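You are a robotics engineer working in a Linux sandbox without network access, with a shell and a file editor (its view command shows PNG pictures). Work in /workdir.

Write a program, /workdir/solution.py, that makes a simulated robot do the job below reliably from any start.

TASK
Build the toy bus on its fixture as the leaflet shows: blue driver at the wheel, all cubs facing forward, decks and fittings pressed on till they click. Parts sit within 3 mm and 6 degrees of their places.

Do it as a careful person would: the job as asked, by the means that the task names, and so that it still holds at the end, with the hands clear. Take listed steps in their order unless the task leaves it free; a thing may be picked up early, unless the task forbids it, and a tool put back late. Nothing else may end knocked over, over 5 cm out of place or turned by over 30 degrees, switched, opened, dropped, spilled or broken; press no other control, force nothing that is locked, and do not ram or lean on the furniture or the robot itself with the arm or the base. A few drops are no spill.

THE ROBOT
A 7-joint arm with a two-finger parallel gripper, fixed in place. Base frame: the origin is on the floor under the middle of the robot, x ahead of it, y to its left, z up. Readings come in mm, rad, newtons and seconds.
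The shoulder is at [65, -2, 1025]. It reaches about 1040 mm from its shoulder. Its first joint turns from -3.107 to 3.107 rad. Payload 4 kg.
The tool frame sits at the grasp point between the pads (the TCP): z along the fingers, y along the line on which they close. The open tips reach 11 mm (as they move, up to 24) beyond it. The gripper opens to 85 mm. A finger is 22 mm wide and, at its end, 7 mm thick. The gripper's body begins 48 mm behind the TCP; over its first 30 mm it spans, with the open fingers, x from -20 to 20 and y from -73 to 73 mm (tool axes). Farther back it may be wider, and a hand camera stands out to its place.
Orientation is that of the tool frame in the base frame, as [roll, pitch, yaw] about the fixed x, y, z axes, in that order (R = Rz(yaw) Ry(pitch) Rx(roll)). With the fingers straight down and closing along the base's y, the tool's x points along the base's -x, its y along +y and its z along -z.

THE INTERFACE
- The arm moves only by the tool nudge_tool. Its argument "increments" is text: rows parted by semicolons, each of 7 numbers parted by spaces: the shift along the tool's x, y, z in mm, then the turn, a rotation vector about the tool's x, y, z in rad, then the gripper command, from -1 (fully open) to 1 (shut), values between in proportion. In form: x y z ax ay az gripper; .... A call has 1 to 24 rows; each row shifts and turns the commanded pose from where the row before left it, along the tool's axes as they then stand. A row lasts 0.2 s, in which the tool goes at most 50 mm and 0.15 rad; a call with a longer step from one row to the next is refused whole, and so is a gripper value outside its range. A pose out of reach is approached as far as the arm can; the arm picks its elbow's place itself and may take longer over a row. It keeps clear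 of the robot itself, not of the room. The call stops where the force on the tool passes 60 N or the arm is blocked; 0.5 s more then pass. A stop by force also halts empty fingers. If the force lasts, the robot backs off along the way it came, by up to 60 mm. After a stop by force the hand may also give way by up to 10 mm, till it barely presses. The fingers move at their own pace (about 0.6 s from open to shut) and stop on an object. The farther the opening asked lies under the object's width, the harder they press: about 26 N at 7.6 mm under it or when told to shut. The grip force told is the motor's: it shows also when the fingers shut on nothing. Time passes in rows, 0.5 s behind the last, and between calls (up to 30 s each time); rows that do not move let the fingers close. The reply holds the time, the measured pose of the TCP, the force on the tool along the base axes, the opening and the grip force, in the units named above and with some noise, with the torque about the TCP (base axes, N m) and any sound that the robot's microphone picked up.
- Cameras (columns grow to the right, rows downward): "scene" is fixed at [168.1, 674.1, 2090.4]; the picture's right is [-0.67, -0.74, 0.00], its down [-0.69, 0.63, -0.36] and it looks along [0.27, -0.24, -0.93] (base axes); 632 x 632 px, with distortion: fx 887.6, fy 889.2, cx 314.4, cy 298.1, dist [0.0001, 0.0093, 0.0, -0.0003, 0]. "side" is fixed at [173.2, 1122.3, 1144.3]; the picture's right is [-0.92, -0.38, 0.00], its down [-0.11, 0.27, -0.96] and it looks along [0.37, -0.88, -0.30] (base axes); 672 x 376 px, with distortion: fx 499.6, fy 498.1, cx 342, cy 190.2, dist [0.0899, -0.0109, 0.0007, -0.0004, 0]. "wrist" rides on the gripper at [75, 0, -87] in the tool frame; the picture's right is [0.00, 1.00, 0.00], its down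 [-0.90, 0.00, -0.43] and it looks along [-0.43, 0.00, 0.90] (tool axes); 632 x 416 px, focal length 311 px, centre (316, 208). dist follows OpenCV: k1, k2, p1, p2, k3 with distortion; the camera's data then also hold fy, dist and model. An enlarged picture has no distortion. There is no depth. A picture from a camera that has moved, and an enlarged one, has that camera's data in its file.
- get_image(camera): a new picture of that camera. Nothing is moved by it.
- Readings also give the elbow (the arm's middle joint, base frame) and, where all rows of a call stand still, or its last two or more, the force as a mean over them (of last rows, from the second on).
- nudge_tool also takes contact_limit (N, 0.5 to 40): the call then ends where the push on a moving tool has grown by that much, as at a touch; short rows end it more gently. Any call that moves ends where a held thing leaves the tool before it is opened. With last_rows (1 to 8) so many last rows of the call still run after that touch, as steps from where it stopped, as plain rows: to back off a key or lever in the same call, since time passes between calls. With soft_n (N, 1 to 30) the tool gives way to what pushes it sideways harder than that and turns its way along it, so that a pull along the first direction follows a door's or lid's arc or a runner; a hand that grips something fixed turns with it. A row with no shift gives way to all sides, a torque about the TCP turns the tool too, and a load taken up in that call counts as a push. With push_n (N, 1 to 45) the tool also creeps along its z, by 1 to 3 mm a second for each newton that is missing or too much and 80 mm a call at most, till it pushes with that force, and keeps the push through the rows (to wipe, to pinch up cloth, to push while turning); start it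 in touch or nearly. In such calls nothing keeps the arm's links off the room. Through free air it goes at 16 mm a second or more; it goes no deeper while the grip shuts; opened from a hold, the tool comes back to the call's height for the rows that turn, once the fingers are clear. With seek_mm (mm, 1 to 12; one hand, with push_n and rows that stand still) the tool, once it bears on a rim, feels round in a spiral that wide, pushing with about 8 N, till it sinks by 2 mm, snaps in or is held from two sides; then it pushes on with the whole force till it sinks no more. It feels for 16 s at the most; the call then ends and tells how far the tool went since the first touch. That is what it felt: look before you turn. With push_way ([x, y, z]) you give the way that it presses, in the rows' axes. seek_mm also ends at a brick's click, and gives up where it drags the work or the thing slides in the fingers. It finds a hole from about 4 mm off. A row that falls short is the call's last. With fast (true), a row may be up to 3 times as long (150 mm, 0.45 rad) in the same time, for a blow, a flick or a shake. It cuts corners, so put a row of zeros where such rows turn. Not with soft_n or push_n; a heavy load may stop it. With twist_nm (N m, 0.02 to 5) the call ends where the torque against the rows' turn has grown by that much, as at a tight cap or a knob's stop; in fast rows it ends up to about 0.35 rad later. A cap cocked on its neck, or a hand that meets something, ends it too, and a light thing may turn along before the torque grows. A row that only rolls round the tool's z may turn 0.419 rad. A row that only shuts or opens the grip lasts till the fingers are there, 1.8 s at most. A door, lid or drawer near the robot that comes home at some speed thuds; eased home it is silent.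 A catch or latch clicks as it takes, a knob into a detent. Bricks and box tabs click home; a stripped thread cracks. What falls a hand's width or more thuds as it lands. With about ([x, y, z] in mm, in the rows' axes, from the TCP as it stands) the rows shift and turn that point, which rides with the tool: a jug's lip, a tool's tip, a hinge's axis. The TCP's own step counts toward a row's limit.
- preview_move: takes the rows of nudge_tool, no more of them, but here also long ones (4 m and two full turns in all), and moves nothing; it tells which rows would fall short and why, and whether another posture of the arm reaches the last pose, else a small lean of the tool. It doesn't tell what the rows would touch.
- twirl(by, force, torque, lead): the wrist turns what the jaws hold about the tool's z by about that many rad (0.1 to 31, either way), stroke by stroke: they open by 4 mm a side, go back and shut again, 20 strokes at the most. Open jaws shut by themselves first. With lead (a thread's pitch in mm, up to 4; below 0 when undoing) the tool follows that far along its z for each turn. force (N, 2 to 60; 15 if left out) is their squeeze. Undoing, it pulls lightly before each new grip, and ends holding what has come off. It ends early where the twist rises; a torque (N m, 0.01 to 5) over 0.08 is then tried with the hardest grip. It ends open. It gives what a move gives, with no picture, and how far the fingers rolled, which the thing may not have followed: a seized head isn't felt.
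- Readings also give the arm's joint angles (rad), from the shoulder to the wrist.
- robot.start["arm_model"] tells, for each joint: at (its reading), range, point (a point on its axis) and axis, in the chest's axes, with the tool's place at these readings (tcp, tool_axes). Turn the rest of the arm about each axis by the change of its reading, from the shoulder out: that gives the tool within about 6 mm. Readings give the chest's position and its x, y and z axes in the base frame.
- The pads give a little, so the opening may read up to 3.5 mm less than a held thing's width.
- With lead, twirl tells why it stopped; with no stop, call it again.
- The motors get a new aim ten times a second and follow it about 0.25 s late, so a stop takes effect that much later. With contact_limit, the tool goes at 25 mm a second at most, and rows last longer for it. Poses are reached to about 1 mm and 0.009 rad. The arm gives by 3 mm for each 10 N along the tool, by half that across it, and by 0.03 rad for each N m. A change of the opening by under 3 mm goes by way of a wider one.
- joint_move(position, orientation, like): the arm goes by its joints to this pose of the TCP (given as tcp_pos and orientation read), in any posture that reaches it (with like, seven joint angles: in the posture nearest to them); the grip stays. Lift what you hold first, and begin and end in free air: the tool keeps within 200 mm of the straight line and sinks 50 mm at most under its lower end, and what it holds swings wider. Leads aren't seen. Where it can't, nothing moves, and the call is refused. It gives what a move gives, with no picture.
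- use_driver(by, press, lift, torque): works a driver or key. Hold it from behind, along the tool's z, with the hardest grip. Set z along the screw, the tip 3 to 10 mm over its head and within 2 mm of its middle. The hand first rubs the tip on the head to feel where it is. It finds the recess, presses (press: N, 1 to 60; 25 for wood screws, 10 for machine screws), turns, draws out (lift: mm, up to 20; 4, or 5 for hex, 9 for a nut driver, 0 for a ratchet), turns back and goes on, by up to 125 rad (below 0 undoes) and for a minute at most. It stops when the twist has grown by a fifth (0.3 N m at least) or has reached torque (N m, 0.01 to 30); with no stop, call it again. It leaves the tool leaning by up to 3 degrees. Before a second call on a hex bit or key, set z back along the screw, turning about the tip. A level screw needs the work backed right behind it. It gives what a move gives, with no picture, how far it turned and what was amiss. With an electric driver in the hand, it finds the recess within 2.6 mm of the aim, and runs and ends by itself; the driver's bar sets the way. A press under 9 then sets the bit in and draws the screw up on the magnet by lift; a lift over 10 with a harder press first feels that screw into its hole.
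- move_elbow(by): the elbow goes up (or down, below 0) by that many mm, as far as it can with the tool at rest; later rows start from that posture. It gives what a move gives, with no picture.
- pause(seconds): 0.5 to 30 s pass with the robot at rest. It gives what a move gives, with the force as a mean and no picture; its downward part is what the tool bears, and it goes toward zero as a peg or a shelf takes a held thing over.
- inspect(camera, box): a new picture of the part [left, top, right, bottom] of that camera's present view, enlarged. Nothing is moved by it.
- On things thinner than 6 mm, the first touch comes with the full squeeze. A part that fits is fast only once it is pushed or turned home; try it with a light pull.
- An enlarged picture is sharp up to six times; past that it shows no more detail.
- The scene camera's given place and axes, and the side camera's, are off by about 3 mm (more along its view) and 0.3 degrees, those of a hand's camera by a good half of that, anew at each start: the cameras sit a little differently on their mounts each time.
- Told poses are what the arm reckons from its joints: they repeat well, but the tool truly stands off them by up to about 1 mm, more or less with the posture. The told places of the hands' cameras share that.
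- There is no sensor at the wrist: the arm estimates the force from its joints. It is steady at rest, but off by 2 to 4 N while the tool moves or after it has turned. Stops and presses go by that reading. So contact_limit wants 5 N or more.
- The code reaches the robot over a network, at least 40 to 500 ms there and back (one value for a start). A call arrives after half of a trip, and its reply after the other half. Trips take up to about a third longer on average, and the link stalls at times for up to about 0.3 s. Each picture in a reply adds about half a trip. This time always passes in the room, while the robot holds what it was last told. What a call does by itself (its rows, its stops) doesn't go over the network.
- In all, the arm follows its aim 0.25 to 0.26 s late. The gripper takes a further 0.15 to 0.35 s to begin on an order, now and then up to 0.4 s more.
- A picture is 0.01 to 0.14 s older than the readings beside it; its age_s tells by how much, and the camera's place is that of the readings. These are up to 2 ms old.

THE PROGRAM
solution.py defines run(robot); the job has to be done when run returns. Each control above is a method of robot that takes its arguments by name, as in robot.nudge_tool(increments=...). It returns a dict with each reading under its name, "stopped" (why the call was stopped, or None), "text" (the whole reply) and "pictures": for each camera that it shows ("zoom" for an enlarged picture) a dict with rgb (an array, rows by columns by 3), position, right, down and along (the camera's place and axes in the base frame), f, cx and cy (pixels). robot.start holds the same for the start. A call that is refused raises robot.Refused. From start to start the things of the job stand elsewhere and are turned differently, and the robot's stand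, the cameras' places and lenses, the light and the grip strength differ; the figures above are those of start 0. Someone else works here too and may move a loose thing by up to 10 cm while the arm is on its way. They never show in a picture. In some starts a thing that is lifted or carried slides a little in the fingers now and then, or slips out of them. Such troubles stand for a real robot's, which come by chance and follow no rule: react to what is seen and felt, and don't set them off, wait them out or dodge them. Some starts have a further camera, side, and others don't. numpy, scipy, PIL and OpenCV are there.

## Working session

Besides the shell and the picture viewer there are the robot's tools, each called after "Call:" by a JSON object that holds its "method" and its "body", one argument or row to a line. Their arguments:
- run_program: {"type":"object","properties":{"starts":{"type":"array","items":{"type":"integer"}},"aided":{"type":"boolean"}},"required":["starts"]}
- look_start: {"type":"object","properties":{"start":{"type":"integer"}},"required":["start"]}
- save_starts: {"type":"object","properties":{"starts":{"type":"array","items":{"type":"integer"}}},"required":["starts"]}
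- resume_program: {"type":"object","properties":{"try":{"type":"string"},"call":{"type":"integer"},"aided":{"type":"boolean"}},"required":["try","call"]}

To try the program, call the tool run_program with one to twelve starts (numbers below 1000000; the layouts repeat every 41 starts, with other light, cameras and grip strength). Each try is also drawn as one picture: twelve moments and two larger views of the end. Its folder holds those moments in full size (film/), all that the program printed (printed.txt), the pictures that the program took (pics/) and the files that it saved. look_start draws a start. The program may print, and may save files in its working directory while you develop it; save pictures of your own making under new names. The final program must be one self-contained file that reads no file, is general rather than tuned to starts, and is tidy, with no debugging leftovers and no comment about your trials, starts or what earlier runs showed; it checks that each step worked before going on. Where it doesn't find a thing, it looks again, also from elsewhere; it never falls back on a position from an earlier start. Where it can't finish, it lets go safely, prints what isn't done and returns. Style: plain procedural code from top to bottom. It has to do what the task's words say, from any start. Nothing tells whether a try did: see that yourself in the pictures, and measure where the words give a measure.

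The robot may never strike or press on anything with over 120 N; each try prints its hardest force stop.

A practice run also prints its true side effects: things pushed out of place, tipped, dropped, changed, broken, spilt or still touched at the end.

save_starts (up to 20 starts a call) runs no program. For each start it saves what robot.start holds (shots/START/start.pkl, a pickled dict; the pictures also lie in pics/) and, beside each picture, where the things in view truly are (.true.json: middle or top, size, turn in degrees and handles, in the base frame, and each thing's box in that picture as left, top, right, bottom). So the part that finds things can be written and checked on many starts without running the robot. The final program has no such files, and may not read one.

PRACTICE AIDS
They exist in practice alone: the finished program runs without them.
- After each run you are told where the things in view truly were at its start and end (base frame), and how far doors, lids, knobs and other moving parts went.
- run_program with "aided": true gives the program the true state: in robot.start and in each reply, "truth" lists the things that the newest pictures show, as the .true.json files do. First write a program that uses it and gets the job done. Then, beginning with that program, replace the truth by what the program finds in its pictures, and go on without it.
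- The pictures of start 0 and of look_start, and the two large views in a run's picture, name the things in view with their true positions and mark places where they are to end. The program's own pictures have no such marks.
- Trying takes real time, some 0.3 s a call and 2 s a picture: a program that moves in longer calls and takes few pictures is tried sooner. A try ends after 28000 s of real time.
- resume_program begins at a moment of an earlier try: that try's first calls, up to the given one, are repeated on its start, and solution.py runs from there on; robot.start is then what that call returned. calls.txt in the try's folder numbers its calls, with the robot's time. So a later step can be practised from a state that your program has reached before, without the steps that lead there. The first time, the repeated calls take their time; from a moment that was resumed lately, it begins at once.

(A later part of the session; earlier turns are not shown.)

```bash
cd /workdir && cat src/40_arm.py src/45_look.py
```

```text
# ---------------------------------------------------------------- the arm

CAMERA = pose((75, 0, -87), turn=np.array([[0, 1, 0], [-0.9023, 0, -0.431], [-0.431, 0, 0.9023]]).T)
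REACH = (262, 712)
ASIDE = -55
RANDOM = np.random.default_rng(0)
STATE = {}


class Setback(Exception):
    """A step didn't go as planned."""


def aim(place, heading, lean=(0, 0, 0)):
    """The tool pointing down with its x (the camera's side) along the heading, leant by a rotation vector."""
    turn = Rotation.from_rotvec(lean, degrees=True) * Rotation.from_euler("xz", [180, heading], degrees=True)
    return pose(place, turn=turn.as_matrix())


def raised(T, rise):
    return pose((0, 0, rise)) @ T


def bearing(v):
    return np.degrees(np.arctan2(v[1], v[0]))


def wrist_of(T):
    """The wrist's place as seen from the shoulder."""
    return T[:3, 3] - STATE["hand length"] * T[:3, 2] - STATE["shoulder"]


def polar(T):
    """A tool pose as the wrist's distance and bearing, the TCP's height, the roll, and the lean aside and inward."""
    wrist = wrist_of(T)
    axis = np.cross([0, 0, -1], T[:3, 2])
    lean = unit(axis) * np.degrees(np.arctan2(np.linalg.norm(axis), -T[2, 2]))
    heading = yaw_of(Rotation.from_rotvec(-lean, degrees=True).as_matrix() @ T[:3, :3])
    return np.array([np.hypot(*wrist[:2]), bearing(wrist), T[2, 3], wrap(heading - bearing(wrist)),
                     *apply(pose(yaw=-bearing(wrist)), lean)[:2]])


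def from_polar(p):
    distance, azimuth, height, roll, *lean = p
    T = aim((0, 0, 0), azimuth + roll, apply(pose(yaw=azimuth), [*lean, 0]))
    T[:3, 3] = STATE["shoulder"] + level(azimuth) * distance + STATE["hand length"] * T[:3, 2]
    T[2, 3] = height
    return T


def in_reach(T):
    """Whether the arm gets to this pose with its elbow up and its wrist's joints well within their ranges."""
    wrist, (upper, fore) = wrist_of(T), STATE["arm lengths"]
    distance, azimuth = np.linalg.norm(wrist), bearing(wrist)
    if not REACH[0] < distance < REACH[1] or abs(azimuth) > 120:
        return False
    dip = np.arccos(wrist[2] / distance) + np.arccos((fore ** 2 + distance ** 2 - upper ** 2) / (2 * fore * distance))
    joints = Rotation.from_euler("ZY", [np.radians(azimuth), dip]).as_matrix().T @ T[:3, :3]
    bend, roll = np.degrees(np.arccos(np.clip(joints[2, 2], -1, 1))), polar(T)[3]
    last = roll + wrap(bearing(joints[2]) - roll)
    return 10 < bend < 110 and abs(bearing(joints[:, 2])) < 110 and max(abs(roll), abs(last)) < 160


def way_through(goals, stride):
    """Poses from the first goal through the others, on arcs round the robot and at most a row apart."""
    way = [goals[0]]
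    for goal in goals[1:]:
        start, end = polar(way[-1]), polar(goal)
        rough = [from_polar(p) for p in np.linspace(start, end, 5)]
        steps = np.array([untwist(inverse(a) @ b) for a, b in zip(rough, rough[1:])])
        rows = 4 * np.max(np.linalg.norm(steps.reshape(4, 2, 3), axis=2) / [stride, 7.5])
        way += [from_polar(p) for p in np.linspace(start, end, int(np.ceil(rows - 0.01)) + 1)[1:]]
    return way


def note(reply):
    STATE["tool"] = pose(reply["tcp_pos"], turn=Rotation.from_euler("xyz", reply["orientation"]).as_matrix())
    STATE["width"], STATE["joints"] = reply["gripper_width"], reply["joint angles"]
    STATE["clicks"] += len(re.findall("snap|click", str(reply.get("heard"))))
    STATE["popped"] |= "pop" in str(reply.get("heard"))
    if STATE["held"]:
        STATE["held"]["T"] = STATE["tool"] @ STATE["hold"]
    return reply


def wait():
    """Gives the arm and the fingers time to catch up with their orders."""
    note(STATE["robot"].pause(seconds=0.6))


def send(steps, **options):
    """Runs rows of six numbers (mm and degrees in the tool's axes) with the present grip order."""
    for first in range(0, len(steps), 24):
        rows, aimed = [], STATE["aimed"]
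        for step in steps[first:first + 24]:
            rows.append(" ".join("%.5f" % v for v in [*step[:3], *np.radians(step[3:]), STATE["grip"]]))
            aimed = aimed @ twist(step)
        reply = note(STATE["robot"].nudge_tool(increments="; ".join(rows), **options))
        if not reply["stopped"] and np.abs(untwist(inverse(aimed) @ STATE["tool"])).max() > 2:
            wait()
        # The arm doesn't tell its commanded pose: it is reckoned here and drawn toward the readings.
        off = untwist(inverse(aimed) @ STATE["tool"])
        astray = reply["stopped"] or np.abs(off).max() > 2.5
        STATE["aimed"] = aimed @ twist(off * (1.0 if astray else 0.25))
        if reply["stopped"]:
            break
    return reply


def move(*goals, stride=42.0, **options):
    way = way_through([STATE["aimed"], *goals], stride)
    return send([untwist(inverse(a) @ b) for a, b in zip(way, way[1:])] + [np.zeros(6)], **options)


def go(*goals):
    """Moves through free air, and checks that the tool got there."""
    for way in (goals, goals[-1:]):
        stopped = move(*way)["stopped"]
        if stopped:
            raise Setback("the arm was %s" % stopped)
        if np.abs(untwist(inverse(goals[-1]) @ STATE["tool"])).max() < 4:
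            return
    STATE["wound up"] = True
    raise Setback("the arm didn't get to its goal")


def set_grip(width):
    STATE["grip"] = float(np.clip(1 - width / 42.5, -1, 1))
    send([np.zeros(6)])
    if abs(STATE["width"] - width) > 2:
        wait()


# ---------------------------------------------------------------- the room that the hand needs

def tip_reach(width):
    """How far the fingertips stand beyond the TCP at this opening."""
    return np.sqrt(57.15 ** 2 - (width / 2 - 6) ** 2) - 32.9


def hand_boxes(width):
    """Ranges of x, |y| and z that hold pads, their backs, knuckles, links, palm, wrist, plug and camera."""
    w, tip = width / 2, tip_reach(width)
    return np.array([[-11, 11, w, w + 7.5, tip - 38, tip], [-8, 8, w + 7.5, w + 14, tip - 38, tip - 6.5],
                     [-14, 14, w + 3, w + 32, tip - 58, tip - 36], [-20, 20, w + 3, 73, -95, tip - 50],
                     [-20, 20, 0, 73, -95, -48], [-42, 42, 0, 42, -330, -85], [-57, -35, 0, 17, -112, -72],
                     [35, 97, 0, 14, -112, -75]])


def distance_to(boxes, points):
    """The least distance between boxes and points, 30 at the most."""
    low, high = boxes[:, None, 0::2], boxes[:, None, 1::2]
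    points = points[((points > low.min(0) - 30) & (points < high.max(0) + 30)).all(1)]
    return np.sqrt((np.maximum(low - points, points - high).clip(0) ** 2).sum(2).min(initial=900))


def clearance(tool, width, points):
    local = apply(inverse(tool), points)
    local[:, 1] = np.abs(local[:, 1])
    return distance_to(hand_boxes(width), local)


def hand_bottom(tool, width):
    boxes = hand_boxes(width)
    boxes[:, 2] = -boxes[:, 3]
    return tool[2, 3] + (boxes.reshape(-1, 3, 2) * tool[2, :3, None]).min(2).sum(1).min()


def bottom_of(kind, T):
    return apply(T, SHAPES[kind]["corners"])[:, 2].min()


def others(*these):
    return [thing for thing in STATE["things"] if not any(thing is this for this in these)]


def height_of(tool):
    """How high the hand, together with what it holds, is above the table."""
    held = bottom_of(STATE["held"]["kind"], tool @ STATE["hold"]) if STATE["held"] else np.inf
    return min(hand_bottom(tool, STATE["width"]), held) - STATE["table"]


def passing_room(tool, points):
    """The clearance of the hand together with what it holds."""
    room = min(clearance(tool, STATE["width"], points), height_of(tool) - 15)
    if STATE["held"]:
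        corners = SHAPES[STATE["held"]["kind"]]["corners"]
        bounds = np.c_[corners.min(0), corners.max(0)].reshape(1, 6)
        room = min(room, distance_to(bounds, apply(inverse(tool @ STATE["hold"]), points)))
    return room


def cruising(T, rise, radius):
    """The two poses by which the tool leaves T for a height over the table: straight up, then drawn in."""
    lift, wrist, reach = max(rise - height_of(T), 0), wrist_of(T), REACH[1] - 2
    headroom = np.sqrt(max(reach ** 2 - wrist[:2] @ wrist[:2], 0)) - wrist[2]
    high = polar(raised(T, lift))
    high[0] = min(high[0], radius, np.sqrt(reach ** 2 - (wrist[2] + lift) ** 2))
    return [raised(T, np.clip(headroom, 0, lift)), from_polar(high)]


def travel(goal):
    """Goes to the goal by the lowest way that keeps clear of all things, with the elbow up."""
    if abs(STATE["joints"][2]) > 0.35:
        note(STATE["robot"].move_elbow(by=150))
    points = cloud(others(STATE["held"]))
    points = points[points[:, 2] > STATE["table"] + 12][::3]
    best = None
    for radius, rise in itertools.product((800, 540, 440), (65, 95, 125, 160, 200)):
        vias = cruising(STATE["aimed"], rise, radius) + cruising(goal, rise, radius)[::-1]
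        room = min(passing_room(T, points) for T in way_through(vias, 25))
        if not best or room > best[0]:
            best = room, vias
        if room > 11:
            break
    go(*best[1], goal)


# ---------------------------------------------------------------- looking

def make_view(picture, mount=np.eye(4)):
    axes = np.stack([picture["right"], picture["down"], picture["along"]], 1)
    told = pose(picture["position"], turn=Rotation.from_matrix(axes).as_matrix())
    return dict(rgb=picture["rgb"], told=told, pose=told @ mount, f=picture["f"],
                centre=np.array([picture["cx"], picture["cy"]]) - 0.5, blockers=[])


def enlarged(camera, left_top_right_bottom, mount=np.eye(4)):
    reply = STATE["robot"].inspect(camera=camera, box=[int(round(v)) for v in left_top_right_bottom])
    return make_view(reply["pictures"]["zoom"], mount)


def pads_shape(width):
    a, tip = np.linspace(0, np.pi / 2, 5), tip_reach(width)
    half = [(10.9, tip - 37.6), *zip(5.6 + 5.3 * np.cos(a), tip - 5.3 + 5.3 * np.sin(a))]
    return build([("grey", np.array([[u * x, side * (width / 2 + y), z] for x, z in half for u in (-1, 1)
                                     for y in (0.05, 6.65)])) for side in (-1, 1)])


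def hand_view(points, margin=8.0):
    """An enlarged picture of these points from the hand camera, which knows what the fingers hide."""
    whole = dict(STATE["wrist view"], pose=STATE["tool"] @ CAMERA @ STATE["mount"])
    size, pixels = np.array(whole["rgb"].shape[1::-1], float), project(whole, points)
    low, high = np.clip(pixels.min(0), 0, size), np.clip(pixels.max(0), 0, size)
    span = size * np.clip(((high - low + 2 * margin * pixels_per_mm(whole, points.mean(0))) / size).max(), 1 / 6, 1)
    corner = np.clip((low + high - span) / 2, 0, size - span)
    view = enlarged("wrist", [*corner, *(corner + span)], STATE["mount"])
    view["tool"] = view["told"] @ inverse(CAMERA)
    planes = [np.c_[np.vstack([-np.eye(3), np.eye(3)]) * [1, side, 1], np.r_[ranges[0::2], -ranges[1::2]] - 0.5]
              for ranges in hand_boxes(STATE["width"])[:5] for side in (-1, 1)]
    view["blockers"] = [(dict(planes=planes), view["tool"])]
    return view


def around(thing, reach=60):
    """The other things that come within this reach of the thing."""
    return [other for other in others(thing) if np.linalg.norm(middle_of(other) - middle_of(thing))
            < reach + SHAPES[other["kind"]]["radius"] + SHAPES[thing["kind"]]["radius"]]


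def viewpoints(thing, distance):
    """Free tool poses that show the thing from about this distance, each with its share of the thing in sight."""
    middle, points = middle_of(thing), cloud(others(STATE["held"]))[::3]
    azimuth, blockers = bearing(middle - STATE["shoulder"]), as_blockers(around(thing, 150))
    targets = skin_of(thing)[::len(SHAPES[thing["kind"]]["skin"]) // 60]
    found = []
    for roll in range(-135, 136, 45):
        for lean, further in itertools.product((0, -15, -28, -40, 15), (0, 40, 80)):
            T = aim(middle, azimuth + roll, level(azimuth + 90) * lean) @ pose((0, 0, -distance - further))
            if in_reach(T) and hand_bottom(T, 85) > STATE["table"] + 60 and clearance(T, 85, points) > 14:
                found.append((T, 1 - hidden(targets, apply(T, CAMERA[:3, 3]), blockers).mean()))
                break
    if not found:
        raise Setback("there is no place from which to see the " + thing["kind"])
    return found


def two_views(thing, margin):
    """Pictures of the thing from two sides that lie well apart."""
    middle = middle_of(thing)

    def worth(pair):
        (a, seen_a), (b, seen_b) = pair
        sight_a, sight_b = (unit(apply(T, CAMERA[:3, 3]) - middle) for T in (a, b))
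        detour = abs(polar(a)[3] - polar(STATE["tool"])[3]) + abs(polar(a)[3] - polar(b)[3])
        return np.linalg.norm(sight_a - sight_b) + 0.7 * min(seen_a, seen_b) - detour / 2000

    views, places = [], viewpoints(thing, 75 + 0.3 * SHAPES[thing["kind"]]["radius"])
    for T, _ in max(itertools.product(places, repeat=2), key=worth):
        travel(T)
        views.append(hand_view(corners_of(thing), margin))
    return views


def park(azimuth):
    travel(from_polar([400, azimuth, STATE["shoulder"][2] + 10, 0, 0, 0]))


def glance(azimuth):
    """The scene camera's picture, with the arm parked to one side."""
    park(azimuth)
    return make_view(STATE["robot"].get_image(camera="scene")["pictures"]["scene"], STATE["scene mount"])


def survey(azimuth):
    """A sharp view of the whole table, which knows what has changed since a pick that went wrong began."""
    whole = glance(azimuth)
    size = np.array(whole["rgb"].shape[1::-1])
    corners = [np.array(tile) * (size - 2) / 3 for tile in itertools.product(range(3), repeat=2)]
    view = stitch([enlarged("scene", [*corner, *(corner + (size + 4) / 3)]) for corner in corners], whole)
    if azimuth == ASIDE and STATE["earlier view"]:
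        view["changes"] = changes(whole, STATE["earlier view"])
    return view


def calibrate(fixture):
    """Finds how the hand camera truly sits, the table's height and the fixture's pose; the rest follows the fixture."""
    shape, first_guess = SHAPES["fixture"], fixture["T"]
    set_grip(50)
    views = []
    for T, _ in viewpoints(fixture, 140)[::2]:
        travel(T)
        views.append(hand_view(corners_of(fixture), 16))
    pads = pads_shape(STATE["width"])
    close = dict(hand_view(apply(STATE["tool"], pads["corners"]), 6), blockers=[])
    seeming = search(pads, close["tool"], [close], (5, 5, 7, 0, 0, 0))
    seeming, _ = refine(pads, seeming, [close], (3, 3, 3, 0, 0, 0))
    mount = inverse(close["told"]) @ close["tool"] @ inverse(seeming) @ close["told"]
    for view in views:
        view["pose"] = view["told"] @ mount
    guesses = [search(shape, first_guess @ pose(yaw=yaw), views, (20, 20, 8, 0, 0, 2)) for yaw in (0, 180)]
    guesses = [search(shape, T, views, (4, 4, 4, 0, 0, 1)) for T in guesses]
    fits = [refine(shape, T, views, (3, 3, 3, 0, 0, 2), widths=(1, 0.8, 0.6)) for T in guesses]
    T, _ = max(fits, key=lambda pair: pair[1])
    doubt = np.array([3, 3, 3, 0.3, 0.3, 0.3, 5, 5, 5, 0.001, 0.001, 2])
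    for width in (1, 0.8, 0.6, 0.45, 0.35, 0.25, 0.2, 0.2):
        frame = pivot(shape, T, np.eye(3))
        normal, target, agreements = np.diag(1 / doubt ** 2), np.zeros(12), []
        for model, place, view in [(shape, T, view) for view in views] + [(pads, close["tool"], close)]:
            view["pose"] = view["told"] @ mount
            points, pixels, normals, _ = trace(model, place, view, count=700)
            scale = pixels_per_mm(view, place[:3, 3])
            offset, weight = match(view, pixels, normals, max(width * scale, 1.0))
            J = np.c_[-sensitivity(view, points, normals, view["pose"]),
                      sensitivity(view, points, normals, frame) * (model is shape)] / scale
            normal += J.T @ (J * weight[:, None])
            target += J.T @ (weight * offset / scale)
            agreements.append(weight.mean())
        step = np.linalg.solve(normal, target)
        mount, T = mount @ twist(step[:6]), frame @ twist(step[6:]) @ inverse(frame) @ T
    if min(np.mean(agreements), agreements[-1]) < 0.35:
        raise Setback("the hand camera doesn't make out the fixture and the fingers")
    shift, scene = pose(T[:3, 3] - first_guess[:3, 3]), STATE["scene view"]["pose"]
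    for thing in STATE["things"]:
        thing["T"] = shift @ thing["T"]
    fixture.update(T=T, measured=True)
    STATE.update({"mount": mount, "table": T[2, 3], "scene mount": inverse(scene) @ shift @ scene})
```

```bash
cd /workdir && cat src/50_grip.py
```

```text
# ---------------------------------------------------------------- choosing grips

# The leaflet's steps: the part, its shirt, the part that it goes on, and its place there.
STEPS = [("chassis", None, "fixture", (0, 0, 16)),
         ("ballast", None, "chassis", (0, 0, 8)),
         *[("wheel set", None, "chassis", (x, 0, -5)) for x in (-52, 52)],
         ("lower deck", None, "chassis", (0, 0, 8)),
         ("steering wheel", None, "lower deck", (41, 0, 30)),
         *[("cub", shirt, "lower deck", (x, 0, 18)) for shirt, x in (("green", -52), ("green", -17), ("blue", 18))],
         ("bonnet", None, "lower deck", (68.5, 0, 30)),
         ("flower", None, "bonnet", (1.4, 0, 15.2)),
         *[("pillar", None, "lower deck", (x, y, 30)) for x in (-76, 44) for y in (-19, 19)],
         ("upper deck", None, "lower deck", (-16, 0, 72)),
         ("windscreen", None, "upper deck", (47.3, 0, 7.8)),
         *[("cub", "orange", "upper deck", (x, 0, 4)) for x in (-39, -6, 27)]]

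# Ways to grip: the pinched point, how far the tips go past it, the width there, and the tool's headings.
ALONG, ACROSS, ANY = (0, 180), (90, 270), range(0, 360, 30)
GRIPS = {
    "chassis": [((x, 0, 4.5), 3, 52, ALONG) for x in (0, -12, 12)],
    "ballast": [((0, 0, 9.5), 4, 23.8, ALONG), ((0, 0, 9.5), 4, 39.8, ACROSS)],
    "wheel set": [((0, 0, 20), 10, 75.8, ALONG)],
    "lower deck": [((x, 0, 20), 10, 52, ALONG) for x in (0, -12, 12)],
    "steering wheel": [((0, 0, 14.4), 4.5, 19, ANY)],
    "cub": [((0, 0, 28.7), 11, 25.2, ALONG)],
    "bonnet": [((-3, 0, 10), 4.5, 47.9, ALONG), ((0, 0, 10), 4.5, 28, ACROSS)],
    "flower": [((0, 0, 12), 4, 17.7, range(0, 360, 36))],
    "pillar": [((0, 0, 34), 8, 11.6, ANY), ((0, 0, 38), 5, 11.6, ANY)],
    "upper deck": [((x, 0, 10), 7, 52, ALONG) for x in (0, -12, 12)],
    "windscreen": [((0, 0, 24), 9, 33.2, ALONG)],
}
# The points at which a part may be pinched only to move it.
PINCHES = {kind: [point for point, *_ in ways[:1]] for kind, ways in GRIPS.items()}
PINCHES.update({kind: [(x, 0, z) for x in (0, -25, 25, -50, 50)]
                for kind, z in (("chassis", 4.5), ("lower deck", 18), ("upper deck", 9))})
PINCHES.update({"ballast": [(0, 0, 6.6)], "wheel set": [(0, y, 20) for y in (0, -33, 33)],
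                "steering wheel": [(0, 0, 14.4), (0, 0, 7), (0, 0, 1)], "flower": [(0, 0, 12), (0, 0, 4)],
                "cub": [(0, 0, 28.7), (0, 0, 19), (0, 0, 9)], "pillar": [(0, 0, 34), (0, 0, 22), (0, 0, 6)],
                "windscreen": [(0, 0, z) for z in (24, 18, 12, 5)]})
ROUND = ("steering wheel", "cub", "flower", "pillar")
DECKS = ("chassis", "lower deck", "upper deck")
CLICKING = ("lower deck", "steering wheel", "bonnet", "flower", "pillar", "upper deck")
TURNABLE = ("steering wheel", "flower")
HOVER = 32


def grips_of(thing, tilts):
    """Tool poses in an upright thing's frame, tilted about the closing line and kept off its foot."""
    for rank, (point, depth, width, headings) in enumerate(GRIPS[thing["kind"]]):
        for heading, tilt in itertools.product(headings, tilts):
            G = aim(point, heading, level(heading + 90) * tilt) @ pose((0, 0, depth - tip_reach(width)))
            back = max(1.2 - hand_bottom(G, width), 0) / -G[2, 2]
            if back < depth + 11 * abs(np.sin(np.radians(tilt))):
                yield dict(pose=G @ pose((0, 0, -back)), width=width, cost=0.6 * rank + abs(tilt) / 12 + back / 3)


def pinch(thing, tips):
    """The grip with the fingertips at this pose, or None if the pads wouldn't close well on the thing there."""
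    shape, tips = SHAPES[thing["kind"]], inverse(thing["T"]) @ tips
    local = apply(inverse(tips), shape["skin"])
    local = local[(np.abs(local[:, 0]) < 11) & (np.abs(local[:, 2] + 19) < 19)]
    if len(local) < 10:
        return None
    a, b = (local[np.abs(local[:, 1] - y) < 0.7].mean(0) for y in (local[:, 1].min(), local[:, 1].max()))
    width, margin = np.ptp(local[:, 1]), min(11 - max(abs(a[0]), abs(b[0])), -max(a[2], b[2]))
    skew, lever = np.linalg.norm((a - b)[::2]), np.linalg.norm(apply(tips, (a + b) / 2) - shape["middle"])
    if width > 78 or margin < 1.4 or skew > 6:
        return None
    return dict(pose=tips @ pose((0, (a[1] + b[1]) / 2, -tip_reach(width))), width=width,
                cost=0.8 * max(5 - margin, 0) + skew / 3 + lever / 25)


def off_the_table(thing, tips):
    """The fingertips' pose shifted clear of the table: as the thing lies, and also as it would stand."""
    back = pose((0, 0, -tip_reach(30)))
    lacks = STATE["table"] + 1.2 - hand_bottom(tips @ back, 30)
    tips = raised(tips, max(lacks, 0))
    yield tips
    if lacks > -3:
        yield raised(tips, 6)
    lacks = 0.8 - hand_bottom(inverse(thing["T"]) @ tips @ back, 30)
    if 0 < lacks < 20:
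        yield pose(lacks * thing["T"][:3, 2]) @ tips


def closing_lines(thing):
    """The directions along which the fingers may close on the thing as it lies."""
    own, is_round = thing["T"][:3, :3].T, thing["kind"] in ROUND
    if is_round and abs(own[2, 2]) < 0.9:
        own = [own[2], unit(np.cross(UP, own[2]))]
    own = [line for line in own if abs(line[2]) < 0.6]
    lines = own + [unit(line * [1, 1, 0]) for line in own if abs(line[2]) > 0.08]
    lines += [level(bearing(own[0]) + yaw) for yaw in (30, 60, 120, 150) if is_round]
    return lines + [-line for line in lines]


def spare_grips(thing):
    """Tool poses in the thing's frame that serve to move it, however it lies."""
    for y, tilt in itertools.product(closing_lines(thing), range(-56, 57, 8)):
        z = Rotation.from_rotvec(y * tilt, degrees=True).apply(unit(y * y[2] - UP))
        for point, depth in itertools.product(PINCHES[thing["kind"]], (3, 8) if z[2] < -0.5 else ()):
            wanted = pose(apply(thing["T"], point) + depth * z, turn=np.c_[np.cross(y, z), y, z])
            for tips in off_the_table(thing, wanted):
                grip = pinch(thing, tips)
                if grip and hand_bottom(thing["T"] @ grip["pose"], grip["width"]) > STATE["table"] + 0.6:
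                    yield dict(grip, cost=grip["cost"] + (tilt / 30) ** 2)


def grips_for_rest(thing, grips, rest):
    """The grips with which the thing can be set down in this pose; one that can't topple may fall a little."""
    size, found = np.ptp(SHAPES[thing["kind"]]["corners"], axis=0), []
    steady = lean_of(rest) > 20 or size[2] < size[0]
    for grip in grips:
        tool = rest @ grip["pose"]
        fall = max(0.8 - hand_bottom(tool, grip["width"]), 0)
        if tool[2, 2] < -0.53 and abs(tool[2, 1]) < 0.27 and fall < (12 if steady else 1.5):
            found.append(dict(grip, fall=fall, cost=grip["cost"] + ((180 - lean_of(tool)) / 30) ** 2 + fall / 2))
    return sorted(found, key=lambda grip: grip["cost"])


def rests_of(thing):
    """Poses on the level z = 0 in which to set the thing down: upright, else as it lies, else on another side."""
    shape = SHAPES[thing["kind"]]
    turns = [thing["T"][:3, :3]] + [rest @ pose(yaw=yaw)[:3, :3] for rest in resting_turns(shape)
                                    for yaw in (ANY if thing["kind"] in ROUND else (0, 180))]
    yield np.eye(4)
    for turn in turns:
        rest = come_to_rest(shape, pose(-turn @ shape["middle"], turn=turn), lambda points: 0, (0.1, 0.1, 0.03, 0))
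        if 60 < lean_of(rest) < 120:
            yield rest


def near_points(things, place):
    points = cloud(things)
    return points[np.linalg.norm(points[:, :2] - place[:2], axis=1) < 130 + 1.9 * (points[:, 2] - STATE["table"])]


def failures_at(tool):
    """How often a reach with about this tool pose has gone wrong."""
    return sum(np.abs(untwist(inverse(failed) @ tool)).max() < 9 for failed in STATE["failed reaches"])


def open_grips(thing, grips, obstacles):
    """The grips to which the hand gets, best first, each with the opening that leaves most room."""
    points, found = near_points(obstacles + [thing], middle_of(thing)), []
    for grip in grips:
        tool = thing["T"] @ grip["pose"]
        if in_reach(tool) and in_reach(raised(tool, 55)):
            openings = [min(grip["width"] + slack, 85) for slack in (12, 7)]
            room, opening = max((clearance(tool, opening, points), opening) for opening in openings)
            if room > 2:
                cost = grip["cost"] - min(room, 4.5) + 4 * failures_at(tool)
                found.append(dict(grip, opening=opening, room=room, cost=cost))
    return sorted(found, key=lambda grip: grip["cost"])


def alike(kind, T):
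    """The poses in which the part looks as it does at T."""
    return [T @ pose(yaw=yaw) for yaw in range(0, 360, SHAPES[kind]["period"] or 30)]


def best_plan(thing, grips, goals, obstacles, least=1.0):
    """The best of the grips with the one of the goals at which it can set the thing down, or None."""
    plans = []
    for grip, goal in itertools.product(grips, goals):
        tool = goal @ grip["pose"]
        if in_reach(tool) and in_reach(raised(tool, HOVER + 8)):
            roll, first_roll = polar(tool)[3], polar(thing["T"] @ grip["pose"])[3]
            plans.append(dict(grip, goal=goal, cost=grip["cost"] + (abs(roll) + abs(first_roll)) / 300))
    points, best = near_points(obstacles if plans else [], goals[0][:3, 3]), None
    for plan in sorted(plans, key=lambda plan: plan["cost"]):
        if best and best["cost"] <= plan["cost"]:
            break
        room = min(clearance(plan["goal"] @ plan["pose"], plan["width"] + slack, points) for slack in (0, 6))
        plan["cost"] += max(4 - room, 0)
        if room > least and (not best or plan["cost"] < best["cost"]):
            best = plan
    return best


def fixed_things():
    return [thing for thing in STATE["things"] if thing["kind"] in FURNITURE or thing.get("built")]


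def loose_things():
    return others(*fixed_things())


def the(kind):
    return next(thing for thing in STATE["things"] if thing["kind"] == kind)


def whole_bus():
    """The parts as they will stand in the end."""
    poses, parts = {"fixture": the("fixture")["T"]}, []
    for kind, _, support, place in STEPS:
        poses[kind] = poses[support] @ pose(place)
        parts.append(dict(kind=kind, T=poses[kind]))
    return parts


def fitting_plan(thing, goal, obstacles):
    """A plan to take the thing straight to its place on the bus, or None."""
    grips = open_grips(thing, grips_of(thing, range(-36, 37, 12)), obstacles)
    return best_plan(thing, grips, alike(thing["kind"], goal), obstacles)


def stands(thing):
    return lean_of(thing["T"]) < 4 and lies_on_table(thing, STATE["table"])


def next_grips(thing):
    """The grips with which the thing would be taken from the table: to its place, or to stand it up."""
    if stands(thing):
        return list(grips_of(thing, range(-24, 25, 12)))
    return grips_for_rest(thing, spare_grips(thing), np.eye(4))[:20]


def stays_in_reach(thing, grips, obstacles):
    """Whether the hand would still get to the thing with the whole bus standing."""
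    return any(grip["room"] > 3.5 for grip in open_grips(thing, grips, obstacles + whole_bus()))


def table_room(thing, poses):
    """How much bare table there would be round the thing in each of these poses."""
    top, bare = STATE["table view"], STATE["bare table"].astype(np.uint8)
    for other in others(thing):
        blot(bare, top, other)
    room = np.pad(distance_transform_edt(bare)[1:-1, 1:-1], 1).astype(np.float32) / 0.8
    footprints = np.array([apply(T, SHAPES[thing["kind"]]["skin"][::25]) for T in poses])
    footprints[..., 2] = STATE["table"]
    return sample(room, project(top, footprints)).min(1)


def table_spot(azimuth, distance):
    return np.r_[(STATE["shoulder"] + level(azimuth) * distance)[:2], STATE["table"]]


def parking_plan(thing, grips, shunned=()):
    """A plan to set the thing on a free and handy spot, far from the shunned things, with one of the grips, or None."""
    spots = [table_spot(azimuth, distance) for azimuth in range(-60, 91, 4) for distance in range(350, 640, 25)]
    spots = [spot for spot in spots if all(np.linalg.norm(spot - middle_of(other)) > 200 for other in shunned)]
    for rest in rests_of(thing):
        usable = grips_for_rest(thing, grips, rest)[:12]
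        later = next_grips(dict(thing, T=pose(spots[0]) @ rest)) if usable else []
        if not later:
            continue
        goals = [pose(spot, yaw) @ rest for spot in spots for yaw in ANY]
        room = table_room(thing, goals)
        cost = [np.linalg.norm(goal[:3, 3] - thing["T"][:3, 3]) for goal in goals] + 12 * np.maximum(40 - room, 0)
        for k in [k for k in np.argsort(cost) if room[k] > 8][:450]:
            plan = best_plan(thing, usable, [goals[k]], others(thing), 5)
            if plan and stays_in_reach(dict(thing, T=goals[k]), later, others(thing)):
                return plan
    return None


def moving_plan(thing, obstacles, shunned=()):
    """A plan to pick the thing up in any way and park it, or None."""
    return parking_plan(thing, open_grips(thing, spare_grips(thing), obstacles), shunned)


def ways_to_slide(thing, obstacles):
    """The headings along which the thing can slide over free ground to where a grip is open, with the lengths."""
    def detour(turn):
        askew = abs(wrap(turn - 90, 180)) if thing["kind"] in DECKS else 0
        return abs(wrap(yaw_of(thing["T"]) + turn - bearing(STATE["shoulder"] - middle_of(thing)))) + 1.5 * askew

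    ground, own = relief(obstacles, STATE["table"]), skin_of(thing)
    grips = sorted(spare_grips(thing), key=lambda grip: grip["cost"])
    for heading in yaw_of(thing["T"]) + np.array(sorted(range(0, 360, 15), key=detour)):
        for length in range(30, 250, 10):
            moved = dict(thing, T=pose(level(heading) * length) @ thing["T"])
            if (ground(own + level(heading) * (length + 8)) > own[:, 2] + 3).any():
                break
            fits = length % 20 == 0 and table_room(thing, [moved["T"]])[0] > 3
            if fits and open_grips(moved, grips[:20] + grips[20::12], obstacles):
                yield heading, length + 10
                break


def raking_paths(thing, heading, length):
    """Openings and tool paths that set the fingertips behind the thing and draw it along the heading.

    Behind a deck that lies far off, the hand begins with a strong lean and rights itself on the way.
    """
    def tool_at(shift, tilt):
        T = aim(middle_of(thing) + way * shift, heading + roll, level(heading + 90) * tilt + way * aside)
        T = T @ pose((0, 0, -tip_reach(opening)))
        return raised(T, height - hand_bottom(T, opening))

    way, own, deck = level(heading), skin_of(thing), thing["kind"] in DECKS
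    height = max(own[:, 2].min(), STATE["table"]) + 2
    hands = list(itertools.product([12], (180, 0, 90, 270), (0, 20, -20, 40, -40)))
    if deck:
        height = max(height, np.percentile(own[:, 2], 75) - 9)
        hands = [(60, 180, 0), (60, 0, 0), *itertools.product([0], (180, 0), (0, 12, -12, 24, -24))]
    for (opening, roll, aside), tilt in itertools.product(hands, (12, 0, 24, -15, 36, -30, 42, 47, 52)):
        if tool_at(0, tilt)[2, 3] < height + 30 and in_reach(tool_at(-20, tilt)):
            backs = (back for back in range(10, 150, 3) if clearance(tool_at(-back, tilt), opening, own) > 3)
            for back in itertools.islice(backs, 1):
                yield opening, [tool_at(step - back, max(tilt - 0.2 * step * deck, min(tilt, 12)))
                                for step in range(0, length + 1, 5)]


def raking_plan(thing, obstacles):
    """A plan to draw the thing to where it can be gripped, or None."""
    points = cloud(obstacles)[::2]
    for heading, length in ways_to_slide(thing, obstacles):
        for opening, path in raking_paths(thing, heading, length):
            if not failures_at(path[0]) and all(in_reach(T) and clearance(T, opening, points) > 2
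                                                for T in [raised(path[0], 40), *path[::2]]):
                return dict(path=path, opening=opening, way=level(heading))
    return None


def in_the_way(thing, plan):
    """The loose things that the hand would touch in following the plan."""
    return [other for other in loose_things() if plan and other is not thing and
            (clearance(thing["T"] @ plan["pose"], plan["opening"], skin_of(other)) < 2.5
             or clearance(plan["goal"] @ plan["pose"], plan["width"] + 6, skin_of(other)) < 1.5)]
```

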